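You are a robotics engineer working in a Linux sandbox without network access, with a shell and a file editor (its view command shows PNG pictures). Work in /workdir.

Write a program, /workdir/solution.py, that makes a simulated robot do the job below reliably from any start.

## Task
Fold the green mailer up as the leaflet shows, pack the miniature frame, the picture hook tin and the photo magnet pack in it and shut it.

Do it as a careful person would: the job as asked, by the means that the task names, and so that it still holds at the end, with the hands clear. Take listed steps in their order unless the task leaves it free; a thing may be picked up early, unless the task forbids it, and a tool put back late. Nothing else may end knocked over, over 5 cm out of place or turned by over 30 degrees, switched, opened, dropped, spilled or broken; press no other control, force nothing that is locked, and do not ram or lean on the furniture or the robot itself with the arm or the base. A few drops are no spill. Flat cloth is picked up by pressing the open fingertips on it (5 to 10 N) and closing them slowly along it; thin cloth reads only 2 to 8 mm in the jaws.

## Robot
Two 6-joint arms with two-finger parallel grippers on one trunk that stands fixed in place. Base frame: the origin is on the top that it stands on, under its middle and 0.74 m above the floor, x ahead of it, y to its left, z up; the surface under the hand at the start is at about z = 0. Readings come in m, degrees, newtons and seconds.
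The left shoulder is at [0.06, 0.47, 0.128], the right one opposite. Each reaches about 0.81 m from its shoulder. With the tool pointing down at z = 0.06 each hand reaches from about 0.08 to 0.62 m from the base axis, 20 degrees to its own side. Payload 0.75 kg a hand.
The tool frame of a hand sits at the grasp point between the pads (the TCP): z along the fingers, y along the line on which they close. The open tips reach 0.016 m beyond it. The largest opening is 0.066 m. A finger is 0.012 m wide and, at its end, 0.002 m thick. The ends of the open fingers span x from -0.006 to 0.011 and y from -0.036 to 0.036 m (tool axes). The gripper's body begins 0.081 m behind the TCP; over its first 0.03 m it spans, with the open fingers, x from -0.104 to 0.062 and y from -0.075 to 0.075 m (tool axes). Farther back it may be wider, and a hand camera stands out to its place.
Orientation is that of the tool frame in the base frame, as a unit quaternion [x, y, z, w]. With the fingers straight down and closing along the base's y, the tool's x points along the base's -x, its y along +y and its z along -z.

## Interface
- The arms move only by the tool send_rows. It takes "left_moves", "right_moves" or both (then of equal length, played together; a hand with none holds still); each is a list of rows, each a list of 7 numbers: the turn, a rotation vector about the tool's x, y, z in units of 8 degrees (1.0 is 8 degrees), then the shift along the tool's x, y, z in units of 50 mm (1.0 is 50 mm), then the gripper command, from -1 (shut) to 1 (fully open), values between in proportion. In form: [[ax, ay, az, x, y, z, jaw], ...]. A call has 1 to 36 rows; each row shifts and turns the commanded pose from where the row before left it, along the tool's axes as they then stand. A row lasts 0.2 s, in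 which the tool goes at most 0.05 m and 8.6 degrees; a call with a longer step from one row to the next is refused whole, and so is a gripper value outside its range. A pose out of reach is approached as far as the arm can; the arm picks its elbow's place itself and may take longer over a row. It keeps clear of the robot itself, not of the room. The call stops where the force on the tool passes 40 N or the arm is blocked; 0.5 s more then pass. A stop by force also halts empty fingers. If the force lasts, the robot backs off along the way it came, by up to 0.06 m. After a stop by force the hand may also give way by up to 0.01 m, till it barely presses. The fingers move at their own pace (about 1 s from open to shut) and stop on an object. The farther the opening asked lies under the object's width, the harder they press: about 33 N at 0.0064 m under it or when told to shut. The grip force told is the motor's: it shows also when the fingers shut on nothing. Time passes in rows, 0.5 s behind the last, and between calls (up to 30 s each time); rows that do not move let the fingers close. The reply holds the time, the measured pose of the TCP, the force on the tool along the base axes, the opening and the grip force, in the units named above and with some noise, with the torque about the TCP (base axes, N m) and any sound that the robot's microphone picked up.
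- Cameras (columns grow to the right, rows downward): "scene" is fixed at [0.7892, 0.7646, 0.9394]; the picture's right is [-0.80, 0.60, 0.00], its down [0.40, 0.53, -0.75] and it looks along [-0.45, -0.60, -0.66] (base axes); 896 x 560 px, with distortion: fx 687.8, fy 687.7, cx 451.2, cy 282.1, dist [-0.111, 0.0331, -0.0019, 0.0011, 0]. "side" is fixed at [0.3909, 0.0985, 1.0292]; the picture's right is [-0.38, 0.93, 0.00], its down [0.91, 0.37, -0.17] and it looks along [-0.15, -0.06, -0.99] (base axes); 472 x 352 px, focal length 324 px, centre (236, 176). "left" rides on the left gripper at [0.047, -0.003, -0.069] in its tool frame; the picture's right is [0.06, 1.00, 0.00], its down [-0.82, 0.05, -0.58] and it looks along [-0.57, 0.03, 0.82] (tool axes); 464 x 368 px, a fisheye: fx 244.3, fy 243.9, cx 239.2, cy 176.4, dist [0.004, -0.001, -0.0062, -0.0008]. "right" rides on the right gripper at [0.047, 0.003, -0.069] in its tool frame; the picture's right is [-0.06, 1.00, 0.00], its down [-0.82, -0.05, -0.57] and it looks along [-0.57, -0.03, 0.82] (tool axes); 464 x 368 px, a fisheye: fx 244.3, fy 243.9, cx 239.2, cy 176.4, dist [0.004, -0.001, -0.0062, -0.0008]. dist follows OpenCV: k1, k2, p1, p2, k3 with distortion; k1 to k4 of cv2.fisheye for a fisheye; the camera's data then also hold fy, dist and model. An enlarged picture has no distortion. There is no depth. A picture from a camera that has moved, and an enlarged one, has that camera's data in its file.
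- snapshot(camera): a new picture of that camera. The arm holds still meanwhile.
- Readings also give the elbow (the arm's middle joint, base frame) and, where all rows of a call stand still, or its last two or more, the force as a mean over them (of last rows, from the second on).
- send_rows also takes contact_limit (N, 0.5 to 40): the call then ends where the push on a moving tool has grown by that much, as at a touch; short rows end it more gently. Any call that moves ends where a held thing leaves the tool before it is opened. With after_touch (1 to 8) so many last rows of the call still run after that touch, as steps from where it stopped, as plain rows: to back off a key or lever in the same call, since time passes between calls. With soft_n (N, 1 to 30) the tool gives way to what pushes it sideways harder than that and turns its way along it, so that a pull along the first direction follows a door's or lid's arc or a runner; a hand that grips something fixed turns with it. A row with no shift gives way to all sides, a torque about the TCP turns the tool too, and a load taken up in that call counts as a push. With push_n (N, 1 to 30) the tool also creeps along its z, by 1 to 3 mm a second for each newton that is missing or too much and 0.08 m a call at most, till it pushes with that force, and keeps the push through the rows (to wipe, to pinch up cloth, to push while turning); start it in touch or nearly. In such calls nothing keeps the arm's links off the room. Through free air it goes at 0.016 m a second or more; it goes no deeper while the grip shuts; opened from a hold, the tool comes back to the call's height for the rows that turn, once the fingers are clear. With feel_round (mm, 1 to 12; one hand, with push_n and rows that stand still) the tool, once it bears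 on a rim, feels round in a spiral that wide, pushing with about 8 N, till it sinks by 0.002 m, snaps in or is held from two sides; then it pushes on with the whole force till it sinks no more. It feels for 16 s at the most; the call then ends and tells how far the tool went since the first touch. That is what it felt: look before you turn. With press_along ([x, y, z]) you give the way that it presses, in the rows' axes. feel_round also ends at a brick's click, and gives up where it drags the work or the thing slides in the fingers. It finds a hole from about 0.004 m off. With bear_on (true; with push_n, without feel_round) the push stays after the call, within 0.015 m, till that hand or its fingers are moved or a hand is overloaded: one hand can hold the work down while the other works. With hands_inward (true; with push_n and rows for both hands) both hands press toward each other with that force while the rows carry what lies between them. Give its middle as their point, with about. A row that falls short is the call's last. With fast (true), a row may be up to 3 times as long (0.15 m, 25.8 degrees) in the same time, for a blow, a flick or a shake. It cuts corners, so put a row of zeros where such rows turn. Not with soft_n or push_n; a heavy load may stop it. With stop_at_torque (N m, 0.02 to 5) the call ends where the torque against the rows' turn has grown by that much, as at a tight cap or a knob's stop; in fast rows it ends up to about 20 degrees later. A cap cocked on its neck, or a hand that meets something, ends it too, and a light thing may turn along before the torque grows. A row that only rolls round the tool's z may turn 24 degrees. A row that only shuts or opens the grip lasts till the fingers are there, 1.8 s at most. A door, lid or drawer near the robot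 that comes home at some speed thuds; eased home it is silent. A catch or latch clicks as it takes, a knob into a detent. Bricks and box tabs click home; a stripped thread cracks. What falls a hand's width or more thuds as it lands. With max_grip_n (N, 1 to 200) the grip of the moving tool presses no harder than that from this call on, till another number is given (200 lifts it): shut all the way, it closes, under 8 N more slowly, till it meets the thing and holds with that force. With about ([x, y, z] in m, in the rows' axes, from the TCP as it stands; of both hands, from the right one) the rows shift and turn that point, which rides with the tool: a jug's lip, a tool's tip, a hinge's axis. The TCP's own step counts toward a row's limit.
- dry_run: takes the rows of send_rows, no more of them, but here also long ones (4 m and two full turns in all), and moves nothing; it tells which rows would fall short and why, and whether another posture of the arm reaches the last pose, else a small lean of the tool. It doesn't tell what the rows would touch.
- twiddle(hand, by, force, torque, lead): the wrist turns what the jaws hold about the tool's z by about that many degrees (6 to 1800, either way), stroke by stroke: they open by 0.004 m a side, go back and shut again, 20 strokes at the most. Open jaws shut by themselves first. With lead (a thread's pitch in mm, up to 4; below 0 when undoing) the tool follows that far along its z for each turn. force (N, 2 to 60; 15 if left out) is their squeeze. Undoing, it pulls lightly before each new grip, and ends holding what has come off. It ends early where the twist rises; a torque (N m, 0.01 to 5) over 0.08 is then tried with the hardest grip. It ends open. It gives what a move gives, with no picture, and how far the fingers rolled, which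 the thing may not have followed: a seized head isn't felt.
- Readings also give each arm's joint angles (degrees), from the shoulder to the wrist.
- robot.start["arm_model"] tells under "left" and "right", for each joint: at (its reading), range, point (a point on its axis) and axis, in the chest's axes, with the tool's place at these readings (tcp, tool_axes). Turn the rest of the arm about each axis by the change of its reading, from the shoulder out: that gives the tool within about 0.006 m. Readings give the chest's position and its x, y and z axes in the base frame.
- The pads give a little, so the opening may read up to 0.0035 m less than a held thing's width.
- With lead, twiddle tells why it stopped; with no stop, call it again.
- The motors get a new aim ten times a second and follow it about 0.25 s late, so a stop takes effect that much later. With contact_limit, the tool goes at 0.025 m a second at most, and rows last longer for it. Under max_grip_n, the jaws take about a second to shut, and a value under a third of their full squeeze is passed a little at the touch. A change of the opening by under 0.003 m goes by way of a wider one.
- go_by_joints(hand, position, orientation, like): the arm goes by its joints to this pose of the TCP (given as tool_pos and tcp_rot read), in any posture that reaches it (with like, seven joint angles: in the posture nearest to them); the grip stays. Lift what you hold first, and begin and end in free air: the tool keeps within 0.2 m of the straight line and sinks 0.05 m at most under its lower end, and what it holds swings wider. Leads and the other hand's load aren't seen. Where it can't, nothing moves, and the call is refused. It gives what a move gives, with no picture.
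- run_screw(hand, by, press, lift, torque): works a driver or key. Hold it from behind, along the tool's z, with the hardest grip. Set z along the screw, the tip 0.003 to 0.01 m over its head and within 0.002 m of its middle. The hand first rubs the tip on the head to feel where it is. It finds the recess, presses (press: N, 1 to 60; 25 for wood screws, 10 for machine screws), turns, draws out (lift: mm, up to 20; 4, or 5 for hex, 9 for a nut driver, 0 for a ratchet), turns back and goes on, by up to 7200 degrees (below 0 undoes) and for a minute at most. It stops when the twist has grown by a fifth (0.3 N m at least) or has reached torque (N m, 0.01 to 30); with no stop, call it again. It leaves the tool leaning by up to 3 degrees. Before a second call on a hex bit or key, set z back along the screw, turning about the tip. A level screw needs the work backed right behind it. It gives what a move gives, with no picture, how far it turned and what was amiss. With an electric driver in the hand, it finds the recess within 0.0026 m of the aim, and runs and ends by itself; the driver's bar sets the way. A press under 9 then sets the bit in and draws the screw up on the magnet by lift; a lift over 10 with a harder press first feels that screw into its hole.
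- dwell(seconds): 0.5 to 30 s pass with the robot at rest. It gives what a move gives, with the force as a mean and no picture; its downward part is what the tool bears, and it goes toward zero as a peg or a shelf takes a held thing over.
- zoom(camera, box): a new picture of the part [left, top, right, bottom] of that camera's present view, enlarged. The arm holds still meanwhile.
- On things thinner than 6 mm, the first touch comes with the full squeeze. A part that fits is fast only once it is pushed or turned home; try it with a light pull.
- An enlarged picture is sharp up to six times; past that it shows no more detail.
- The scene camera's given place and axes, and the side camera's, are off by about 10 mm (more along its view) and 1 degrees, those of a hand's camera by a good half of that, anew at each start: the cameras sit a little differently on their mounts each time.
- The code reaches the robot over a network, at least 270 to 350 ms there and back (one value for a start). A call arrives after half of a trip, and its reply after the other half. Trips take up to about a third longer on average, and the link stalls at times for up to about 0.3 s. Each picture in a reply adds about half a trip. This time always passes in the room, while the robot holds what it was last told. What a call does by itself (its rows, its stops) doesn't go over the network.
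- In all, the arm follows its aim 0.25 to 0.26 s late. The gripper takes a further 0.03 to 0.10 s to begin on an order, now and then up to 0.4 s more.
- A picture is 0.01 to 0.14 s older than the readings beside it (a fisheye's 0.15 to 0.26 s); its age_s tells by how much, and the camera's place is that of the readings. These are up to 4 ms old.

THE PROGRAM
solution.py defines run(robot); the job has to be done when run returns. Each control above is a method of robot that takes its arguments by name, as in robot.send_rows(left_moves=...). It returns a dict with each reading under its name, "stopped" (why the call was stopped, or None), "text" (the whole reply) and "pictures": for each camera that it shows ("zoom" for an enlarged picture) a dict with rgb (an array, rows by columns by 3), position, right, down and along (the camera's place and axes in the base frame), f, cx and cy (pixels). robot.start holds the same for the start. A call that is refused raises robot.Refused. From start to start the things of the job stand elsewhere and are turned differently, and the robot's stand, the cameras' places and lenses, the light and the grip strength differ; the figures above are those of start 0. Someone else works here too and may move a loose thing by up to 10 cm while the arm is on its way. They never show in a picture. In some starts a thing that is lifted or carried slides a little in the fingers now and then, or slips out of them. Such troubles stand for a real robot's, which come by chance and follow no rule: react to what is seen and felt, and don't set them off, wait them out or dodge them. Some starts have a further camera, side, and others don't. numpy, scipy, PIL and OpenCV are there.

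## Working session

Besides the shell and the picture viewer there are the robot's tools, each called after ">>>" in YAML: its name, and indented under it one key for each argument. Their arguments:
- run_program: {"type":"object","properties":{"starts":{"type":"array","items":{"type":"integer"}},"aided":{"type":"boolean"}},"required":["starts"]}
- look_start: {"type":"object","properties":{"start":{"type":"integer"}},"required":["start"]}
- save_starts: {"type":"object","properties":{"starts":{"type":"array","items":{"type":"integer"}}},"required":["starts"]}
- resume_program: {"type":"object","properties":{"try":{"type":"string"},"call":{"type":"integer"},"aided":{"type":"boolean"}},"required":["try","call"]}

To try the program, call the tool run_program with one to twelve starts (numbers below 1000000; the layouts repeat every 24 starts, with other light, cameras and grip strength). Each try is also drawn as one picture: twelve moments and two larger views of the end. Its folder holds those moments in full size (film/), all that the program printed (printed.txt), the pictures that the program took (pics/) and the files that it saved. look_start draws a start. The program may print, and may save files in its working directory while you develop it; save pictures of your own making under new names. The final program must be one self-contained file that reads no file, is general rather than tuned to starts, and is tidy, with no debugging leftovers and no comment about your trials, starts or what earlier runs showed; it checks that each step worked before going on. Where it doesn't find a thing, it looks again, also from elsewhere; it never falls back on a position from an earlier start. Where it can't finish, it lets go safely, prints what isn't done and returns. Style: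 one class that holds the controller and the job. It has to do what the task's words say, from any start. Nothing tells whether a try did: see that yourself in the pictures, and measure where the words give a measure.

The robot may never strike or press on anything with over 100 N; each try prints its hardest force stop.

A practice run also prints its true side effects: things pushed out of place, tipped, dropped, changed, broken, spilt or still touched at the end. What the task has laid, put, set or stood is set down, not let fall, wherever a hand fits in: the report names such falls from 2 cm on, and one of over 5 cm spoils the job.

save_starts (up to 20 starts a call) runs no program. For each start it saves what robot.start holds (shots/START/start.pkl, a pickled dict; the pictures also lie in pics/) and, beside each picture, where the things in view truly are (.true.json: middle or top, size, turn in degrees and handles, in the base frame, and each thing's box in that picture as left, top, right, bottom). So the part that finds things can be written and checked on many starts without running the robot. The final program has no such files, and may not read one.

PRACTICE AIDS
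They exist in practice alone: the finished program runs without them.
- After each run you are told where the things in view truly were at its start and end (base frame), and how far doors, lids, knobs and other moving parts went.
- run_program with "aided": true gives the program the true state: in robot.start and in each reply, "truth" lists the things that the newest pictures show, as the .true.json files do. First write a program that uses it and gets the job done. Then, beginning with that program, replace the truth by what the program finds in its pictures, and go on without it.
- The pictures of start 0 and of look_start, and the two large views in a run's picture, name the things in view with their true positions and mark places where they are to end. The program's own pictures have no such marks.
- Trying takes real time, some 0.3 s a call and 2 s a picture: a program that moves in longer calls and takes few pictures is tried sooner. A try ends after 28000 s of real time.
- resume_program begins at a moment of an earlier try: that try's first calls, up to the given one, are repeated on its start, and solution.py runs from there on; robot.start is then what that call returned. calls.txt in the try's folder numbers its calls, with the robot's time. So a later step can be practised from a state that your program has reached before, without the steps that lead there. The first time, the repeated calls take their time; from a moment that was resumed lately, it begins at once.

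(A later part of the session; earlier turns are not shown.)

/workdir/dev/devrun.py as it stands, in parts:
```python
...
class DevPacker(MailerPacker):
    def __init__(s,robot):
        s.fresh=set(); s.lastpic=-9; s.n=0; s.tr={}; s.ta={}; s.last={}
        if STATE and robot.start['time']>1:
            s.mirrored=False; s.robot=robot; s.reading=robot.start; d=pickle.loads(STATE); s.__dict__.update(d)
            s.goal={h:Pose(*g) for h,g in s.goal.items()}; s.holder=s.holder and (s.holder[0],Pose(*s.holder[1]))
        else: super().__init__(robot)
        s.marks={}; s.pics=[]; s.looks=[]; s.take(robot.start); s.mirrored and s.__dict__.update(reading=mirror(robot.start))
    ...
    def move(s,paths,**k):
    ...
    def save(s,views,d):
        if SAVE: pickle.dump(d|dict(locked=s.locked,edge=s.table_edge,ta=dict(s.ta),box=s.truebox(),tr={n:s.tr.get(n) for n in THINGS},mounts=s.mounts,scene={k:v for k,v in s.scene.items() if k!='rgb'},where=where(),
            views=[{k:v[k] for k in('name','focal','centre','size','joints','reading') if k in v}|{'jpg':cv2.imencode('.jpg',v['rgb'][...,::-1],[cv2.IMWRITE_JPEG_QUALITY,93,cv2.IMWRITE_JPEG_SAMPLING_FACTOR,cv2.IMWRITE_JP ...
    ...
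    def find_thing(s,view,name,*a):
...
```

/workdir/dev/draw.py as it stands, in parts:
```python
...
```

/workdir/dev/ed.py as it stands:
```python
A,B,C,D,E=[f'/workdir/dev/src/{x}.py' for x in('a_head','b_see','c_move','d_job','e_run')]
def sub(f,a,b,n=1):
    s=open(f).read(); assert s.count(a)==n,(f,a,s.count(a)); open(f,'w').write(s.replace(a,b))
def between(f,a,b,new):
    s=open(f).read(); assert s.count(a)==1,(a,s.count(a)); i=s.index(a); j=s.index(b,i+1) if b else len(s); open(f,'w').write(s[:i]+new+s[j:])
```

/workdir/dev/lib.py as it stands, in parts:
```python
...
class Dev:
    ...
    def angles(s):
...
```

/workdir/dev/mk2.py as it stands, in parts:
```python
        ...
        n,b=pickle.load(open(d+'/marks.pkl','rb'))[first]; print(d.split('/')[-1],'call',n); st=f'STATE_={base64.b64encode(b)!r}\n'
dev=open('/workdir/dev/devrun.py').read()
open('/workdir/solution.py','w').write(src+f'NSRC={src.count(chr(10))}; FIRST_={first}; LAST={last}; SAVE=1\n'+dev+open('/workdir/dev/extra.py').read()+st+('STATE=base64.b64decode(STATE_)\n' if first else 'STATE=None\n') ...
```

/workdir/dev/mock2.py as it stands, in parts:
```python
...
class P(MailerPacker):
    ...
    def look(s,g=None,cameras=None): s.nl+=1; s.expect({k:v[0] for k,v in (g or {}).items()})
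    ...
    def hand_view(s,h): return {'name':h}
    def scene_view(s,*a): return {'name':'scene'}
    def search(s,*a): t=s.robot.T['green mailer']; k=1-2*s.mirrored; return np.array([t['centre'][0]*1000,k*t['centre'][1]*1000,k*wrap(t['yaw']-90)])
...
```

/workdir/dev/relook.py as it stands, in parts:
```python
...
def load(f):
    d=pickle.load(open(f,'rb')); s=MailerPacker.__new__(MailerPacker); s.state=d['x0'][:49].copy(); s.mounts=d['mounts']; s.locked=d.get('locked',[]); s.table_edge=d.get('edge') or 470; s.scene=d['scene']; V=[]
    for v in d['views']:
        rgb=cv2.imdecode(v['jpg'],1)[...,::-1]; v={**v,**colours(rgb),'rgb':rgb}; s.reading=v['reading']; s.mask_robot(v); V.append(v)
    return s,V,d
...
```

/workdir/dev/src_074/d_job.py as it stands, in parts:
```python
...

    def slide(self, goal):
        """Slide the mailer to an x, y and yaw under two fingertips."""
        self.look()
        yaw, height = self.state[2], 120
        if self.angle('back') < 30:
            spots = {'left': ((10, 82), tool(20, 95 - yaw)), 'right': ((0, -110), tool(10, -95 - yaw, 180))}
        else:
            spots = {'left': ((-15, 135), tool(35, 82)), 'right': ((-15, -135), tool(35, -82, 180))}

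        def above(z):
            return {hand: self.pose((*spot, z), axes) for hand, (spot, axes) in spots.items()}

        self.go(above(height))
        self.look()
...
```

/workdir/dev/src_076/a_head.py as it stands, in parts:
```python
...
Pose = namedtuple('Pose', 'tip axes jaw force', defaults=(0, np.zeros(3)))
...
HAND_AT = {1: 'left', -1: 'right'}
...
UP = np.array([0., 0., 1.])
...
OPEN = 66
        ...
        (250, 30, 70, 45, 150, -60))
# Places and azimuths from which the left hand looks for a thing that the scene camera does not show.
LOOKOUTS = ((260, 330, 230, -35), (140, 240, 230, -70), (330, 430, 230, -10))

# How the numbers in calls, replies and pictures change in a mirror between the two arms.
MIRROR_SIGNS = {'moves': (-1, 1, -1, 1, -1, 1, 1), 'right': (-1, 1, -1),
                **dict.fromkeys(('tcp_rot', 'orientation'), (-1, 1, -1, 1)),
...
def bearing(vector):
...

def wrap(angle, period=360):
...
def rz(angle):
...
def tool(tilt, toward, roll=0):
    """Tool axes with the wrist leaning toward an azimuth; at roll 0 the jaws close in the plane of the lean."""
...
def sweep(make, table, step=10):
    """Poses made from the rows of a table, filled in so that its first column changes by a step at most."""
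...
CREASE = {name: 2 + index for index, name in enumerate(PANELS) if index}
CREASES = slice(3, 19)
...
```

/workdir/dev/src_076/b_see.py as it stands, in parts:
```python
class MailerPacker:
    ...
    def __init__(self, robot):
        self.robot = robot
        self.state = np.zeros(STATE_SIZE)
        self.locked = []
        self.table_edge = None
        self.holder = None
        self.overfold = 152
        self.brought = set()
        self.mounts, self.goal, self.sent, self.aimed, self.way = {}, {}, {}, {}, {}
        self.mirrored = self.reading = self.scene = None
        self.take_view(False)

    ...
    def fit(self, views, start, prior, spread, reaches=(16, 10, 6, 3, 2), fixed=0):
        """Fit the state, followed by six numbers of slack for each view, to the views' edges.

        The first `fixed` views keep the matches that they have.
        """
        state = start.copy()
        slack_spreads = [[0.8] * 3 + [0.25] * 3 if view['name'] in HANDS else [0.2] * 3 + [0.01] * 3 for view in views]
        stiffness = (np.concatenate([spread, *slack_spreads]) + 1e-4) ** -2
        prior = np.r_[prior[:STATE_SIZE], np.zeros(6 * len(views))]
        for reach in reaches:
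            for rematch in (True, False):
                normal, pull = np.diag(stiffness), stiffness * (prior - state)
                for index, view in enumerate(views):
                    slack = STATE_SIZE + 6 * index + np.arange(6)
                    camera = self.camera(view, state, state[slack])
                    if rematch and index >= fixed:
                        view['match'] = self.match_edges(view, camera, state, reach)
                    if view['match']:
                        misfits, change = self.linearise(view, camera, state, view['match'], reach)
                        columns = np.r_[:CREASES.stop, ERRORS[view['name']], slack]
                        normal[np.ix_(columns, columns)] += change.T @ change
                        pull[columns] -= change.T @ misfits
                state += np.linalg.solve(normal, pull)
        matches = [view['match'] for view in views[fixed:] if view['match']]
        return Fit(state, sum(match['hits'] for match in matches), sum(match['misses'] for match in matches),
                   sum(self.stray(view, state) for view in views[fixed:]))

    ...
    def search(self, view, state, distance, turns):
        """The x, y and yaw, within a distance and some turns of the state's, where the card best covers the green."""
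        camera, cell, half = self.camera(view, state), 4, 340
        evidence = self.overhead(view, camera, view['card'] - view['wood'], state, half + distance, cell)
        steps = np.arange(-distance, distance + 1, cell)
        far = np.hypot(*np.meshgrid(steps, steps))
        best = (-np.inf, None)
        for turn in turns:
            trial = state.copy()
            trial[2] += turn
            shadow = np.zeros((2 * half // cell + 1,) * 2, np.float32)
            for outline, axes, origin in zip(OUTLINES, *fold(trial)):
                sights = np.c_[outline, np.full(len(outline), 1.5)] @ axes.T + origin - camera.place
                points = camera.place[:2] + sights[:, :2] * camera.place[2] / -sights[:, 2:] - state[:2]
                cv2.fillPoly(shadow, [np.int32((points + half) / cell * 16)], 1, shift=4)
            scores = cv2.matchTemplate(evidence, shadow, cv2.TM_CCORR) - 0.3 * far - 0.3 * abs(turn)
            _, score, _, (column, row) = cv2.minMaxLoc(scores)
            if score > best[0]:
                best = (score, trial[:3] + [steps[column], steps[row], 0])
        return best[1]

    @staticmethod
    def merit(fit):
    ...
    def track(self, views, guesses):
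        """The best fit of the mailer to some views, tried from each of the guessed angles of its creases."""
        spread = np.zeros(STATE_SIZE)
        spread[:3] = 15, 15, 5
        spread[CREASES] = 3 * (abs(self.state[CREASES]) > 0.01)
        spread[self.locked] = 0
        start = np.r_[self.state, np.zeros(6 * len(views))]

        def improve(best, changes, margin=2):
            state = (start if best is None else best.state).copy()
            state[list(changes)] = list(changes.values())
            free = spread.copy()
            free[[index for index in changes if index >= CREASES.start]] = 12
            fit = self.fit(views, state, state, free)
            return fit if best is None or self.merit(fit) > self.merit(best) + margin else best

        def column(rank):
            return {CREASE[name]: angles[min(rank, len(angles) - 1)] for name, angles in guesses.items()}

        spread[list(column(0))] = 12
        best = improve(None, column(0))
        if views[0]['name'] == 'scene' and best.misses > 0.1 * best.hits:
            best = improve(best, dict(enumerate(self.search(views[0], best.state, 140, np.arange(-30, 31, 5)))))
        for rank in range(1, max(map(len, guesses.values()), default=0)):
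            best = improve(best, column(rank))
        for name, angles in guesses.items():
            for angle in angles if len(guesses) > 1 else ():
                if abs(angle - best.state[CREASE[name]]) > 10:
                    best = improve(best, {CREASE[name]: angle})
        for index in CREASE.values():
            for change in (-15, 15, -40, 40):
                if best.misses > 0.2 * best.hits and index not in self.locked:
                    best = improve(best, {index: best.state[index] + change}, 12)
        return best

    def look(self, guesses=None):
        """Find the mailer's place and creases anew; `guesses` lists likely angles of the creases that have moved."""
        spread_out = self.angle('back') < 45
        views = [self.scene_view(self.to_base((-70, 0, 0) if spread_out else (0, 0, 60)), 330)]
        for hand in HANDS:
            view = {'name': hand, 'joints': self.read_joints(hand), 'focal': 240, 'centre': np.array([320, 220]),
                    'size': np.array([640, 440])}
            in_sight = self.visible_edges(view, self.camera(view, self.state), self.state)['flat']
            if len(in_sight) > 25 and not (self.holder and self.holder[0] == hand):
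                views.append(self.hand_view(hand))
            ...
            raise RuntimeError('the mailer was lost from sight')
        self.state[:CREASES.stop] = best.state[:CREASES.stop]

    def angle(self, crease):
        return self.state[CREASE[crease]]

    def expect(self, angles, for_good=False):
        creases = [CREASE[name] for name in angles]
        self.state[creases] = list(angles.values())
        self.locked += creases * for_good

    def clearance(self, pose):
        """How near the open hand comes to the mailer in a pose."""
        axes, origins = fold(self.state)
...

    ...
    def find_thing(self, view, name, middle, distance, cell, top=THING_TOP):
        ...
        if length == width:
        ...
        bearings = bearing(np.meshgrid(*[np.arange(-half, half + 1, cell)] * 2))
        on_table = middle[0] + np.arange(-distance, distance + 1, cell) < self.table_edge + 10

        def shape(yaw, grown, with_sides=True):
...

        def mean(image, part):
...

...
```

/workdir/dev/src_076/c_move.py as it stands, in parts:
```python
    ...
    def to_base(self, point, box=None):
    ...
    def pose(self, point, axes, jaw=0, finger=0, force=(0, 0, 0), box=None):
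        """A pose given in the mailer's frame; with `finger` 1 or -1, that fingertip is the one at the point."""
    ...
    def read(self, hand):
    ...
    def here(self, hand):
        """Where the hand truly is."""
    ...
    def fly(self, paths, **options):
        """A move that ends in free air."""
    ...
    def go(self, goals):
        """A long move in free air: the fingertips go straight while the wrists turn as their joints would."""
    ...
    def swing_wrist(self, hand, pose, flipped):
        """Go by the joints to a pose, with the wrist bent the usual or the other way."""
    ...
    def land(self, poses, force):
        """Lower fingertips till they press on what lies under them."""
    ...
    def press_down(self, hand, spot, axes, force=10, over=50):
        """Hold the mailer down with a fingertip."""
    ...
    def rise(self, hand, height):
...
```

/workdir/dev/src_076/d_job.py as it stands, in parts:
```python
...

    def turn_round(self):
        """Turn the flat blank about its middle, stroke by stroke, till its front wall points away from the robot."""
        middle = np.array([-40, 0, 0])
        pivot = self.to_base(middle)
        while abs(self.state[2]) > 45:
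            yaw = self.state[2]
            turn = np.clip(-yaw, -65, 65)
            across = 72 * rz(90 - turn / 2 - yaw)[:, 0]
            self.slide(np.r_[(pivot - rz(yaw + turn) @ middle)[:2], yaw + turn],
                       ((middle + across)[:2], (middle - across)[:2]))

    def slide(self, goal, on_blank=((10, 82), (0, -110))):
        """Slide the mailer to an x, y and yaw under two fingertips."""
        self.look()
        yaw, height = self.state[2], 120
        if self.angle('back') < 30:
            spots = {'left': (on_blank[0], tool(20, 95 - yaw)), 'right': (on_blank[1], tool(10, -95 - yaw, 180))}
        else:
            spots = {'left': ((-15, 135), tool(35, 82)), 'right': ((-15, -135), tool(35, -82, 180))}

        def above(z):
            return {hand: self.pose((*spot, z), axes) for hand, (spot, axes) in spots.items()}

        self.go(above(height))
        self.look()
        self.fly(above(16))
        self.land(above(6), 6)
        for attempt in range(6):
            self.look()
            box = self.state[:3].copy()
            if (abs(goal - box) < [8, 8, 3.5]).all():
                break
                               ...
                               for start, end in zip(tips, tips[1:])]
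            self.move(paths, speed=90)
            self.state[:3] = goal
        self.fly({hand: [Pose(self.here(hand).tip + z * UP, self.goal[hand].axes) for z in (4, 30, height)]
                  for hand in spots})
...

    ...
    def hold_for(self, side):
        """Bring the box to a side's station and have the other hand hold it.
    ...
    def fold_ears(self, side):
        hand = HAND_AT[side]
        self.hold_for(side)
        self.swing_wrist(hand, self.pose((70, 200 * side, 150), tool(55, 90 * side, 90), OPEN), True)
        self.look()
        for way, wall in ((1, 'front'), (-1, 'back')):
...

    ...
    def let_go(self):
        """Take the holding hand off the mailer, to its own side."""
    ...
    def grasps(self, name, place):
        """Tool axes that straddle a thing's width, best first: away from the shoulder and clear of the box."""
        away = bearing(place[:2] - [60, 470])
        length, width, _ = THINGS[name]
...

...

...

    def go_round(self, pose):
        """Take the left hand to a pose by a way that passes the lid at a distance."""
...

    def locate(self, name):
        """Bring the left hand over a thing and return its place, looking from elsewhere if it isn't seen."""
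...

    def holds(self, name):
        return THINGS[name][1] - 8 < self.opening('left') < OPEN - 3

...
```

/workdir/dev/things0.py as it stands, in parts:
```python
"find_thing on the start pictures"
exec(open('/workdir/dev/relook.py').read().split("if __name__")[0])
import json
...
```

```bash
cd /workdir && cat > /tmp/e1.py <<'E'
exec(open('/workdir/dev/ed.py').read())
# A: limits
sub(B,"        self.locked = []\n","        self.limits = dict.fromkeys(CREASE, (-75, 170))\n")
sub(B,"""                state += np.linalg.solve(normal, pull)
""","""                state += np.linalg.solve(normal, pull)
                state[CREASES] = np.clip(state[CREASES], *zip(*self.limits.values()))
""")
sub(B,"""        spread[CREASES] = 3 * (abs(self.state[CREASES]) > 0.01)
        spread[self.locked] = 0
""","""        for name, (low, high) in self.limits.items():
            spread[CREASE[name]] = 3 * (abs(self.angle(name)) > 0.01 and low < high)
""")
between(B,"""        for index in CREASE.values():
            for change in""","        return best\n\n    def look","""        for name, (low, high) in self.limits.items():
            for change in (-15, 15, -40, 40):
                angle = best.state[CREASE[name]] + change
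                if best.misses > 0.2 * best.hits and low < angle < high:
                    best = improve(best, {CREASE[name]: angle}, 12)
""")
between(B,"    def expect(self, angles, for_good=False):","    def clearance","""    def expect(self, angles, for_good=False):
        for name, angle in angles.items():
            self.state[CREASE[name]] = angle
            if for_good:
                self.limits[name] = angle, angle

""")
sub(D,"""        hand = HAND_AT[side]
        self.hold_for(side)
        self.swing_wrist(hand, self.pose((70""","""        hand = HAND_AT[side]
        self.limits.update(front=(77, 99), back=(77, 102))
        self.hold_for(side)
        self.swing_wrist(hand, self.pose((70""")
# wide search
sub(B,"""            best = improve(best, dict(enumerate(self.search(views[0], best.state, 140, np.arange(-30, 31, 5)))))
""","""            widest = 180 if best.misses > best.hits and self.angle('back') < 30 else 30
            place = self.search(views[0], best.state, 140, np.arange(-widest, widest + 1, 5))
            best = improve(best, dict(enumerate(place)))
""")
sub(B,"""        self.state[:CREASES.stop] = best.state[:CREASES.stop]
""","""        self.state[:CREASES.stop] = best.state[:CREASES.stop]
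        self.state[2] = wrap(self.state[2])
""")
# B: lookouts
between(A,"# Places and azimuths from which","\n# How the numbers","""# Bearings and distances from the left shoulder at which its hand looks for a thing that the scene camera misses.
LOOKOUTS = ((-35, 235), (-85, 235), (-55, 350), (0, 330))
LEFT_SHOULDER = np.array([60, 470, 0])
""")
sub(B,"""        on_table = middle[0] + np.arange(-distance, distance + 1, cell) < self.table_edge + 10
""","""        x, y = np.meshgrid(*(centre + np.arange(-distance, distance + 1, cell) for centre in middle[:2]))
        away = np.hypot(x - LEFT_SHOULDER[0], y - LEFT_SHOULDER[1])
        on_table = (x > -40) & (x < self.table_edge + 10) & (away > 125) & (away < 560)
""")
sub(D,"away = bearing(place[:2] - [60, 470])","away = bearing(place - LEFT_SHOULDER)")
between(D,"    def locate(self, name):","    def holds",'''    def visit(self, name, place):
        """Bring the left hand over the place where a thing seems to lie; returns its place, if it is there."""
        for _ in range(3):
            if place is None:
                break
            try:
                self.go_round(Pose(np.r_[place[:2], 110], self.grasps(name, place)[0], OPEN))
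            except RuntimeError:
                break
            over, place = place, self.find_thing(self.hand_view('left'), name, place, 110, 1)
            if place is not None and np.linalg.norm((place - over)[:2]) < 15:
                return place
        return None

    def locate(self, name):
        """Bring the left hand over a thing and return its place, looking from elsewhere if it isn't seen."""
        middle = np.array([190., 340, 0])
        for lookout in (None, *LOOKOUTS):
            if lookout:
                toward, distance = lookout
                self.go_round(Pose(LEFT_SHOULDER + rz(toward) @ [distance, 0, 260], tool(10, toward, -90), OPEN))
            view = self.hand_view('left') if lookout else self.scene_view(middle, 330)
            place = self.visit(name, self.find_thing(view, name, middle, 270, 2))
            if place is not None:
                return place
        raise RuntimeError(f'the {name} was not found')

''')
# C: turn_round
between(D,"    def turn_round(self):","    def slide",'''    def turn_round(self):
        """Drag the flat blank round one fingertip with the other, till its front wall points away from the robot."""
        middle, radius = np.array([-40, 0, 0]), 165
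        holding, dragging = tool(20, -110, 180), tool(15, 140)
        for _ in range(6):
            yaw = self.state[2]
            if abs(yaw) < 45:
                return self.let_go()
            pivot = self.to_base(middle)
            if not self.holder:
                self.go({'right': Pose(pivot + 110 * UP, holding)})
                self.press_down('right', middle[:2], rz(-yaw) @ holding, 8)
            start = min((yaw + spot + 5) % 360 - 5 for spot in (180, 76, -76))
            end = min(115, start + -yaw % 360)

            def at(angle, z, drag=0):
                return Pose(pivot + rz(angle) @ [radius, 0, z], dragging, 0, drag * rz(angle) @ [0, 1.5, -6])

            self.go({'left': at(start, 110)})
            self.fly({'left': at(start, 16)})
            self.land({'left': at(start, 6)}, 6)
            z = self.goal['left'].tip[2]
            self.move({'left': sweep(at, [(start, z, 1), (end, z, 1)])}, speed=70)
            turn = bearing(self.here('left').tip - pivot) - start
            self.goal['left'] = self.here('left')
            self.rise('left', 110)
            self.state[:3] = *(pivot - rz(yaw + turn) @ middle)[:2], yaw + turn
            self.look()
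        raise RuntimeError('the blank did not turn round')

''')
sub(D,"def slide(self, goal, on_blank=((10, 82), (0, -110))):","def slide(self, goal):")
sub(D,"{'left': (on_blank[0], tool(20, 95 - yaw)), 'right': (on_blank[1], tool(10, -95 - yaw, 180))}","{'left': ((10, 82), tool(20, 95 - yaw)), 'right': ((0, -110), tool(10, -95 - yaw, 180))}")
sub(D,"""            self.move(paths, speed=90)
            self.state[:3] = goal
""","""            if not self.move(paths, speed=75)[0]:
                self.state[:3] = goal
""")
sub('/workdir/dev/devrun.py',"locked=s.locked","limits=dict(s.limits)")
sub('/workdir/dev/devrun.py',"        else: super().__init__(robot)","            if 'limits' not in d: s.limits={n:(s.angle(n),)*2 if CREASE[n] in s.locked else (-75,170) for n in CREASE}\n        else: super().__init__(robot)")
sub('/workdir/dev/relook.py',"s.locked=d.get('locked',[]);","s.limits=d.get('limits') or {n:(s.angle(n),)*2 if CREASE[n] in d.get('locked',[]) else (77,100) if n in('front','back') and s.angle('outer+')>80 else (-75,170) for n in CREASE};")
E
python3 /tmp/e1.py && P=1 python3 dev/relook.py runs/076_start2/look0291.pkl runs/076_start2/look0302.pkl && python3 dev/mock2.py 21 22 0
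```

```text
076_start2/look0291.pkl fold_ears:1351 sr 173/61/140 [ 5.4 -2.7 -0.4]  2.8s
076_start2/look0302.pkl check_fold:1309 sr 280/46/150 [ 5.6 -2.  -0.6] F:83(83) fe-:35(36) 0.9s
21 ok 392 calls 68 looks 847 s
22 ok 376 calls 66 looks 820 s
0 ok 364 calls 61 looks 799 s
survey:988 r leaflet 2 21:29 21:32
fold_in:1811 raise_back:1251 r q5 1 21:14
fold_in:1811 raise_front:1269 l self 1 21:65
fold_in:1811 raise_front:1287 rise:949 l self 1 21:63
fold_ears:1382 fold_in:1811 fold_ear:1314 r leaflet 1 21:25
fold_ears:1382 fold_in:1811 fold_ear:1315 r leaflet 1 21:32
fold_wings:1693 fold_in:1811 fold_wing:1681 r rmin 3 21:156 0:159 22:163
fold_wings:1693 fold_in:1811 fold_wing:1682 r rmin 2 21:170 0:174
fold_wings:1693 fold_in:1811 fold_wing:1681 l rmin 3 0:152 22:156 21:163
fold_in:1811 raise_back:1251 l q5 2 22:14 0:14
roll_side:1457 let_go:1467 r hands 2 22:11 0:11
fold_wings:1693 fold_in:1811 fold_wing:1682 l rmin 2 0:167 22:170
fold_ears:1382 fold_in:1811 fold_ear:1308 r rmin 1 0:174
fold_ears:1382 fold_in:1811 fold_ear:1314 r rmin 1 0:173
fold_wings:1693 fold_in:1811 fold_wing:1675 l rmin 1 0:174
```

View /tmp/m.jpg

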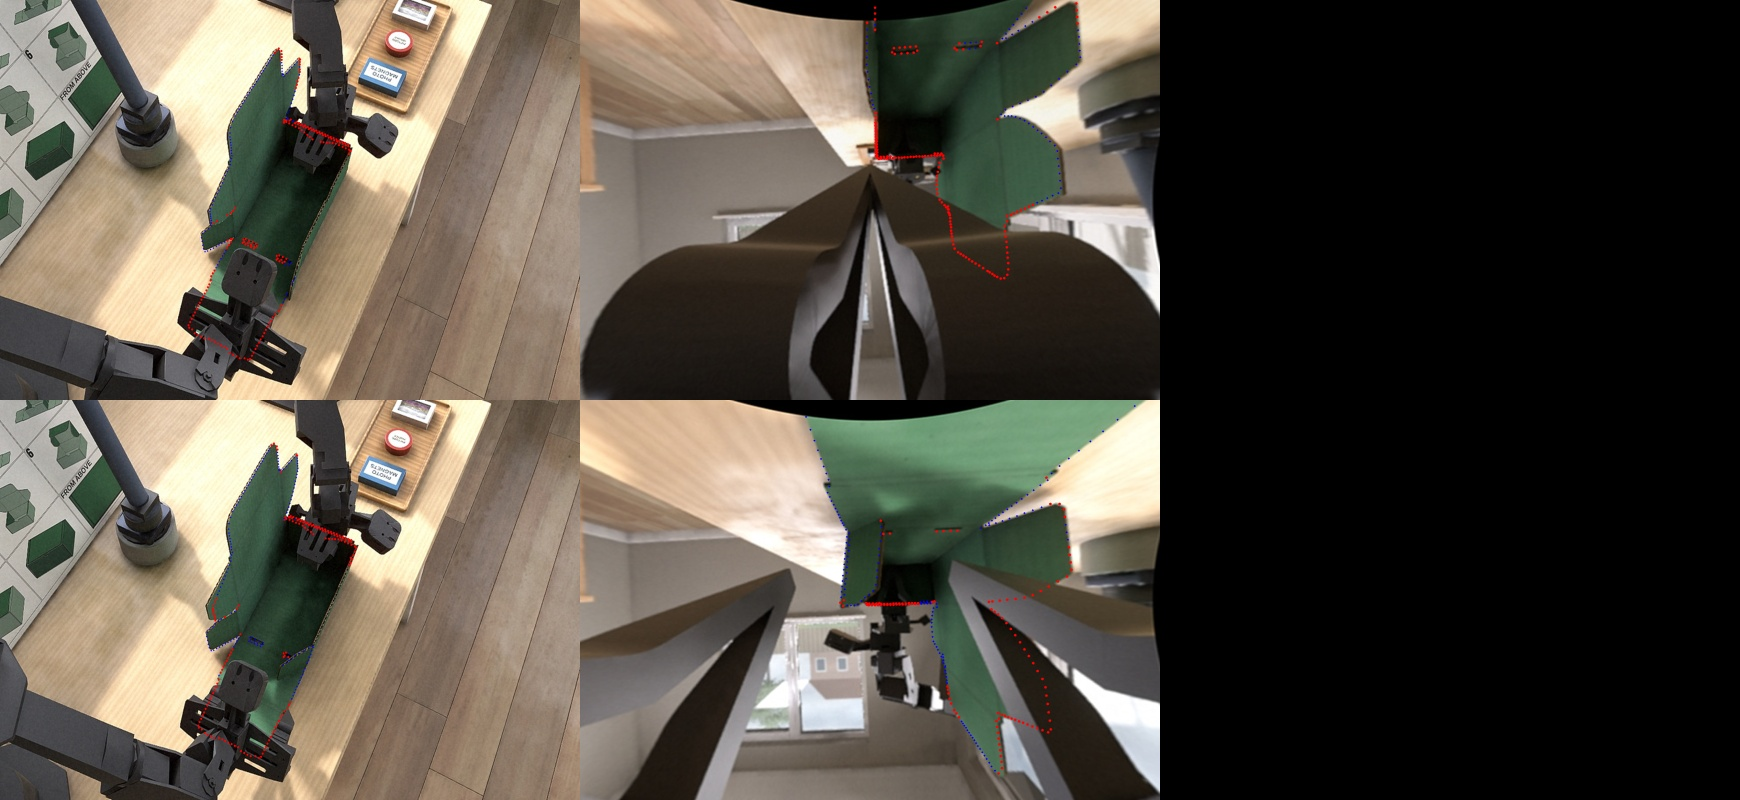

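```bash
cd /workdir && grep -h "^L" runs/076_start*/log.txt | awk '{print $2,$3,$4,$5,$6,$7,$8,$9,$10}' | python3 -c "
import sys,re,collections,numpy as np
R=collections.defaultdict(list)
for l in sys.stdin:
    m=re.match(r'(\S+) (\w+) (\d+)/(\d+)/(\d+) err \[(.*?)\]',l)
    if m: R[m[1]].append([int(m[3]),int(m[4])]+[float(x) for x in m[6].split()])
for k,v in R.items():
    v=np.array(v); print(k,len(v),'minhits',v[:,0].min(),'maxratio',(v[:,1]/np.maximum(1,v[:,0])).max().round(2),'maxerr',abs(v[:,2:]).max(0),'rms',np.sqrt((v[:,2:]**2).mean(0)).round(1))
"
```

```text
slide:1016 26 minhits 252.0 maxratio 0.11 maxerr [5.9 6.7 1.3] rms [3.2 2.7 0.5]
slide:1027 26 minhits 407.0 maxratio 0.11 maxerr [5.4 6.  1.3] rms [3.1 2.5 0.5]
slide:1031 70 minhits 39.0 maxratio 3.92 maxerr [47.9  6.7 54.9] rms [6.5 2.4 6.6]
slide:1046 25 minhits 418.0 maxratio 0.1 maxerr [5.  6.2 1.2] rms [3.1 2.6 0.6]
lift_flap:1091 42 minhits 189.0 maxratio 0.18 maxerr [5.8 7.  1.3] rms [3.2 3.  0.7]
lift_flap:1106 42 minhits 267.0 maxratio 0.17 maxerr [5.8 7.2 1.2] rms [3.3 2.9 0.6]
crease_front:1140 11 minhits 359.0 maxratio 0.08 maxerr [5.3 6.8 1.1] rms [3.1 3.1 0.6]
crease_back_ear:1154 11 minhits 452.0 maxratio 0.08 maxerr [4.7 6.4 1.2] rms [2.9 3.1 0.7]
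raise_back:1184 11 minhits 342.0 maxratio 0.08 maxerr [5.5 6.7 1.2] rms [3.1 3.5 0.7]
raise_back:1197 11 minhits 338.0 maxratio 0.11 maxerr [5.6 6.7 1.1] rms [3.  3.2 0.6]
raise_back:1204 11 minhits 197.0 maxratio 0.17 maxerr [5.5 6.7 1.2] rms [3.3 3.4 0.7]
raise_back:1232 11 minhits 411.0 maxratio 0.08 maxerr [5.8 6.7 1.3] rms [3.3 3.2 0.6]
raise_front:1243 11 minhits 260.0 maxratio 0.15 maxerr [4.9 7.7 1. ] rms [3.1 3.4 0.6]
raise_front:1261 11 minhits 308.0 maxratio 0.27 maxerr [4.9 7.6 1.2] rms [3.  3.5 0.6]
fold_ears:1351 28 minhits 127.0 maxratio 0.31 maxerr [6.9 7.5 1.1] rms [3.2 3.  0.5]
check_fold:1309 66 minhits 148.0 maxratio 0.32 maxerr [6.2 8.  1.2] rms [2.9 2.7 0.6]
crease_side:1389 21 minhits 99.0 maxratio 0.27 maxerr [6.  7.2 1.6] rms [3.1 3.2 0.7]
carry:1445 45 minhits 58.0 maxratio 0.24 maxerr [5.6 5.2 1.3] rms [2.9 2.1 0.6]
carry:1453 11 minhits 175.0 maxratio 0.14 maxerr [5.3 4.7 0.6] rms [2.7 2.2 0.4]
crease_side:1375 10 minhits 163.0 maxratio 0.17 maxerr [5.5 4.9 1. ] rms [2.8 2.2 0.4]
free_box:1465 52 minhits 118.0 maxratio 0.2 maxerr [6.1 4.7 1.2] rms [2.8 2.3 0.5]
stow:1567 27 minhits 106.0 maxratio 0.16 maxerr [6.4 4.3 1.4] rms [2.7 2.3 0.5]
clamp:1339 26 minhits 115.0 maxratio 0.31 maxerr [6.  4.5 0.9] rms [2.8 2.  0.4]
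crease_tuck:1596 11 minhits 149.0 maxratio 0.11 maxerr [5.6 3.9 0.7] rms [2.8 2.2 0.4]
crease_tuck:1614 11 minhits 188.0 maxratio 0.08 maxerr [4.9 4.1 1.1] rms [2.4 1.9 0.6]
shut:1736 10 minhits 246.0 maxratio 0.13 maxerr [6.  4.4 1. ] rms [2.5 2.1 0.5]
shut:1739 10 minhits 175.0 maxratio 0.16 maxerr [6.1 3.5 1.4] rms [2.5 1.9 0.7]
lead_tuck_in:1710 10 minhits 164.0 maxratio 0.15 maxerr [5.1 4.4 0.9] rms [2.6 2.3 0.4]
shut:1756 9 minhits 266.0 maxratio 0.06 maxerr [5.8 4.6 0.9] rms [2.8 2.2 0.5]
attempt:1797 14 minhits 30.0 maxratio 7.57 maxerr [85.3 11.3 73.2] rms [25.8  3.5 26.2]
push_lid_back:1687 1 minhits 389.0 maxratio 0.11 maxerr [0.2 0.8 0. ] rms [0.2 0.8 0. ]
```

```bash
cd /workdir && for s in 1 4 6 8 10 11 13 16 20; do echo "--- $s"; sed -n '/^== 13/,$p' runs/076_start$s/log.txt | grep "lead_tuck\|shut:174[5-9]\|GAP" | head -9 | cut -c1-150; done
```

```text
--- 1
 m502 lead_tuck_in:1698 R[-80,-38,248] e[0,-3,-9] F[-3,-6,-3] w66.1 
 m503 lead_tuck_in:1699 R[-74,-21,220] e[0,1,0] F[1,-1,3] w66.1 
 m504 lead_tuck_in:1706 R[1,-13,165] e[-1,2,4] F[-3,-3,2] w66.1 B=91 lid=16 tuck=88 box[270,20,3]
 m505 lead_tuck_in:1706 R[24,-16,125] e[6,1,8] F[-4,-6,2] w63.3 lid=44 tuck=94 box[271,20,3]
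L508 lead_tuck_in:1710 slr 283/26/102 err [ 2.6 -4.4 -0.3] slack [0.5, 1.2] lid:44(44) tuck:91(94) 
 m509 lead_tuck_in:1706 R[21,-17,115] e[8,-1,8] F[-5,-8,0] w61.9 lid=49 tuck=104 box[270,20,3]
 m510 lead_tuck_in:1706 R[19,-15,108] e[8,0,8] F[-1,-3,2] w56.0 lid=52 tuck=111 box[267,21,3]
 m511 lead_tuck_in:1706 R[24,-15,89] e[8,-1,9] F[0,-1,4] w57.4 lid=66
  STOP shut:1748 stopped in row 3 (right hand): the held thing left the tool; the commanded pose is now the measured one
--- 4
 m560 lead_tuck_in:1698 R[-77,-38,247] e[-1,-2,-11] F[-2,-7,-4] w65.7 
 m561 lead_tuck_in:1699 R[-69,-22,220] e[0,0,-1] F[-1,1,3] w65.7 
 m562 lead_tuck_in:1706 R[0,-12,168] e[-1,3,7] F[0,1,6] w66.0 B=91 lid=15 tuck=85 box[281,12,2]
 m563 lead_tuck_in:1706 R[26,-15,124] e[7,2,9] F[0,-2,3] w63.0 lid=46 tuck=91 box[282,12,2]
L566 lead_tuck_in:1710 slr 270/26/143 err [-5.1  1.4 -0.1] slack [1.5, 0.6] lid:44(46) tuck:90(91) 
 m567 lead_tuck_in:1706 R[22,-16,115] e[10,1,9] F[-5,-8,1] w59.4 lid=52 tuck=97 box[279,12,1]
 m568 lead_tuck_in:1706 R[21,-16,109] e[11,0,10] F[-4,-7,0] w55.8 lid=55 tuck=106 box[278,12,1]
 m569 lead_tuck_in:1706 R[25,-15,90] e[12,0,11] F[-7,-10,4] w55.2 lid=67 tuck=107 box[277,12,1]
 m570 shut:1748 R[33,-11,96] e[3,4,12] F[7,9,3] w54.3 F=87 tuck=103 box[284,14,1]
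--- 6
 m676 lead_tuck_in:1698 R[-81,-37,247] e[0,-2,-8] F[-3,-8,-4] w65.9 
 m677 lead_tuck_in:1699 R[-74,-21,218] e[0,1,0] F[1,1,4] w65.9 
 m678 lead_tuck_in:1706 R[0,-14,168] e[-1,1,6] F[-3,-4,4] w65.9 B=91 lid=14 tuck=86
 m679 lead_tuck_in:1706 R[24,-16,124] e[5,0,8] F[-4,-6,3] w65.0 lid=43 tuck=94 box[289,20,2]
L682 lead_tuck_in:1710 slr 231/19/104 err [ 1.8 -0.9 -0.3] slack [2.0, 0.7] F:81(89) lid:43(44) tuck:93(94) 
 m683 lead_tuck_in:1706 R[24,-17,114] e[8,-2,8] F[-5,-8,0] w59.2 lid=52 tuck=98
 m684 lead_tuck_in:1706 R[20,-15,109] e[9,-2,9] F[-5,-8,3] w56.0 lid=55 tuck=103 box[284,21,1]
 m685 lead_tuck_in:1706 R[23,-12,104] e[8,1,24] F[-8,-11,14] w59.8 F=91 tuck=106
TROUBLE RuntimeError('the flap of the lid slipped from under the finger') ['shut:1745', 'lead_tuck_in:1708']
--- 8
 m507 lead_tuck_in:1698 R[-83,-37,248] e[-3,-2,-8] F[-2,-6,-3] w65.7 
 m508 lead_tuck_in:1699 R[-73,-22,220] e[1,0,0] F[0,0,3] w65.7 
 m509 lead_tuck_in:1706 R[0,-13,166] e[-1,2,5] F[-1,2,6] w66.1 B=91 lid=15 tuck=87
 m510 lead_tuck_in:1706 R[24,-15,124] e[5,2,7] F[-4,-6,2] w65.4 lid=44 tuck=93 box[273,11,2]
L513 lead_tuck_in:1710 slr 164/16/131 err [ 1.6  0.5 -0.9] slack [0.4, 0.8] lid:44(45) tuck:92(93) 
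 m514 lead_tuck_in:1706 R[22,-17,114] e[7,1,7] F[-5,-7,1] w60.4 lid=50 tuck=102 box[272,11,2]
 m515 lead_tuck_in:1706 R[21,-15,108] e[9,1,8] F[-6,-8,0] w58.5 lid=54 tuck=104 box[268,12,1]
 m516 lead_tuck_in:1706 R[25,-15,91] e[9,1,10] F[-7,-9,4] w56.6 lid=66 tuck=106 box[267,12,1]
 m517 shut:1748 R[33,-13,93] e[2,2,9] F[7,9,2] w54.7 lid=71 tuck=103 box[271,13,2]
--- 10
 m504 lead_tuck_in:1698 R[-72,-39,248] e[-2,-3,-7] F[-2,-9,-4] w65.6 
 m505 lead_tuck_in:1699 R[-62,-21,219] e[1,1,1] F[-1,1,4] w65.6 
 m506 lead_tuck_in:1706 R[-1,-12,165] e[-2,3,4] F[-1,2,7] w65.9 B=91 lid=16 tuck=86
 m507 lead_tuck_in:1706 R[23,-15,123] e[4,1,6] F[-4,-5,1] w63.2 lid=46 tuck=92 box[279,13,0]
L510 lead_tuck_in:1710 slr 305/46/195 err [ 1.1  1.8 -0.6] slack [0.8, 1.1] lid:46(46) tuck:91(92) 
 m511 lead_tuck_in:1706 R[22,-16,114] e[7,0,6] F[-6,-11,0] w58.6 lid=51 tuck=100 box[278,13,-1]
 m512 lead_tuck_in:1706 R[22,-16,109] e[10,-1,7] F[-4,-6,1] w59.4 lid=53 tuck=104 box[277,13,-1]
 m513 lead_tuck_in:1706 R[24,-15,90] e[9,0,8] F[-6,-7,3] w56.7 lid=66 tuck=109 box[277,14,-1]
 m514 shut:1748 R[31,-12,93] e[0,3,9] F[7,11,2] w54.5 lid=70 tuck=104 box[279,15,-1]
--- 11
 m535 lead_tuck_in:1698 R[-87,-33,246] e[-5,3,-11] F[-3,-6,-2] w65.9 
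 m536 lead_tuck_in:1699 R[-75,-25,220] e[1,-3,0] F[0,1,4] w65.9 
 m537 lead_tuck_in:1706 R[2,-11,170] e[0,4,9] F[-2,-2,5] w65.9 B=91 lid=15 tuck=83
 m538 lead_tuck_in:1706 R[23,-16,123] e[6,2,9] F[-5,-6,2] w63.4 lid=44 tuck=95 box[276,9,3]
L541 lead_tuck_in:1710 slr 342/50/104 err [ 1.5 -2.4  0.4] slack [1.1, 1.1] lid:42(44) tuck:94(95) 
 m542 lead_tuck_in:1706 R[22,-17,113] e[8,0,8] F[-5,-8,0] w58.6 lid=51 tuck=102 box[273,8,2]
 m543 lead_tuck_in:1706 R[21,-16,108] e[10,0,9] F[-4,-6,1] w58.4 lid=54 tuck=104 box[270,8,2]
 m544 lead_tuck_in:1706 R[23,-16,90] e[9,-1,10] F[-6,-8,1] w59.8 lid=65 tuck=108 box[270,9,2]
  STOP shut:1748 stopped in row 4 (right hand): the held thing left the tool; the commanded pose is now the measured one
--- 13
 m563 lead_tuck_in:1698 R[-73,-38,247] e[1,-3,-6] F[-4,-7,-4] w66.1 
 m564 lead_tuck_in:1699 R[-67,-21,215] e[0,1,0] F[1,1,4] w66.1 
 m565 lead_tuck_in:1706 R[1,-13,167] e[-1,2,5] F[-6,-7,0] w66.1 B=91 lid=16 tuck=86
 m566 lead_tuck_in:1706 R[23,-16,124] e[5,1,8] F[-6,-8,2] w63.5 lid=44 tuck=94 box[277,7,5]
L569 lead_tuck_in:1710 slr 210/24/119 err [ 4.3  1.1 -0. ] slack [0.6, 0.6] lid:44(44) tuck:93(94) 
 m570 lead_tuck_in:1706 R[22,-18,114] e[6,0,7] F[-7,-8,1] w58.9 lid=51 tuck=101 box[276,7,5]
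 m571 lead_tuck_in:1706 R[20,-17,108] e[7,-1,8] F[-7,-8,0] w56.0 lid=54 tuck=107 box[274,7,5]
 m572 lead_tuck_in:1706 R[25,-15,90] e[7,-1,9] F[-5,-5,3] w54.5 F=87 lid=67 box[273,8,5]
 m573 shut:1748 R[32,-14,94] e[2,1,9] F[9,9,2] w54.8 lid=71 tuck=101 box[274,8,5]
--- 16
 m521 lead_tuck_in:1698 R[-74,-39,246] e[0,-3,-10] F[-1,-8,-4] w65.8 
 m522 lead_tuck_in:1699 R[-67,-21,220] e[0,1,1] F[1,1,4] w65.8 
 m523 lead_tuck_in:1706 R[1,-13,164] e[-1,2,2] F[-1,-1,5] w66.1 i-=97 B=91 lid=16 tuck=88 box[274,20,2]
 m524 lead_tuck_in:1706 R[24,-16,123] e[6,0,5] F[-5,-6,1] w63.5 lid=45 tuck=94 box[275,21,2]
L527 lead_tuck_in:1710 slr 272/35/128 err [-2.2 -3.7 -0.2] slack [1.0, 1.2] lid:44(46) tuck:93(94) 
 m528 lead_tuck_in:1706 R[24,-16,114] e[10,-1,5] F[-5,-8,0] w59.4 lid=51 tuck=99
 m529 lead_tuck_in:1706 R[21,-15,109] e[11,-1,6] F[-5,-9,0] w55.1 lid=55 tuck=105 box[271,21,3]
  STOP lead_tuck_in:1706 stopped in row 1 (right hand): the held thing left the tool; the commanded pose is now the measured one
 m530 lead_tuck_in:1706 R[21,-15,107] e[0,0,0] F[0,0,0] w56.0 tuck=107
--- 20
 m530 lead_tuck_in:1698 R[-71,-36,249] e[-1,0,-4] F[-2,-7,-4] w65.8 
 m531 lead_tuck_in:1699 R[-63,-23,214] e[0,-1,-2] F[0,1,4] w65.8 
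 m532 lead_tuck_in:1706 R[-1,-14,165] e[-2,1,4] F[-4,-6,2] w66.0 B=91 lid=14 tuck=88
 m533 lead_tuck_in:1706 R[23,-14,126] e[4,1,9] F[-2,-4,4] w63.4 lid=42 tuck=95 box[271,12,3]
L536 lead_tuck_in:1710 slr 197/16/144 err [ 0.6 -2.3 -0.4] slack [1.8, 1.2] lid:42(42) tuck:93(95) 
 m537 lead_tuck_in:1706 R[23,-17,114] e[7,-1,7] F[-5,-7,0] w59.3 lid=50 tuck=102
 m538 lead_tuck_in:1706 R[22,-16,108] e[9,-1,8] F[0,-2,3] w59.5 lid=52 tuck=106 box[269,12,2]
 m539 lead_tuck_in:1706 R[25,-15,89] e[9,0,9] F[-6,-9,1] w56.6 lid=66 tuck=108 box[267,13,2]
 m540 shut:1748 R[32,-13,92] e[1,2,8] F[7,11,2] w54.4 lid=71 tuck=103 box[270,14,2]
```

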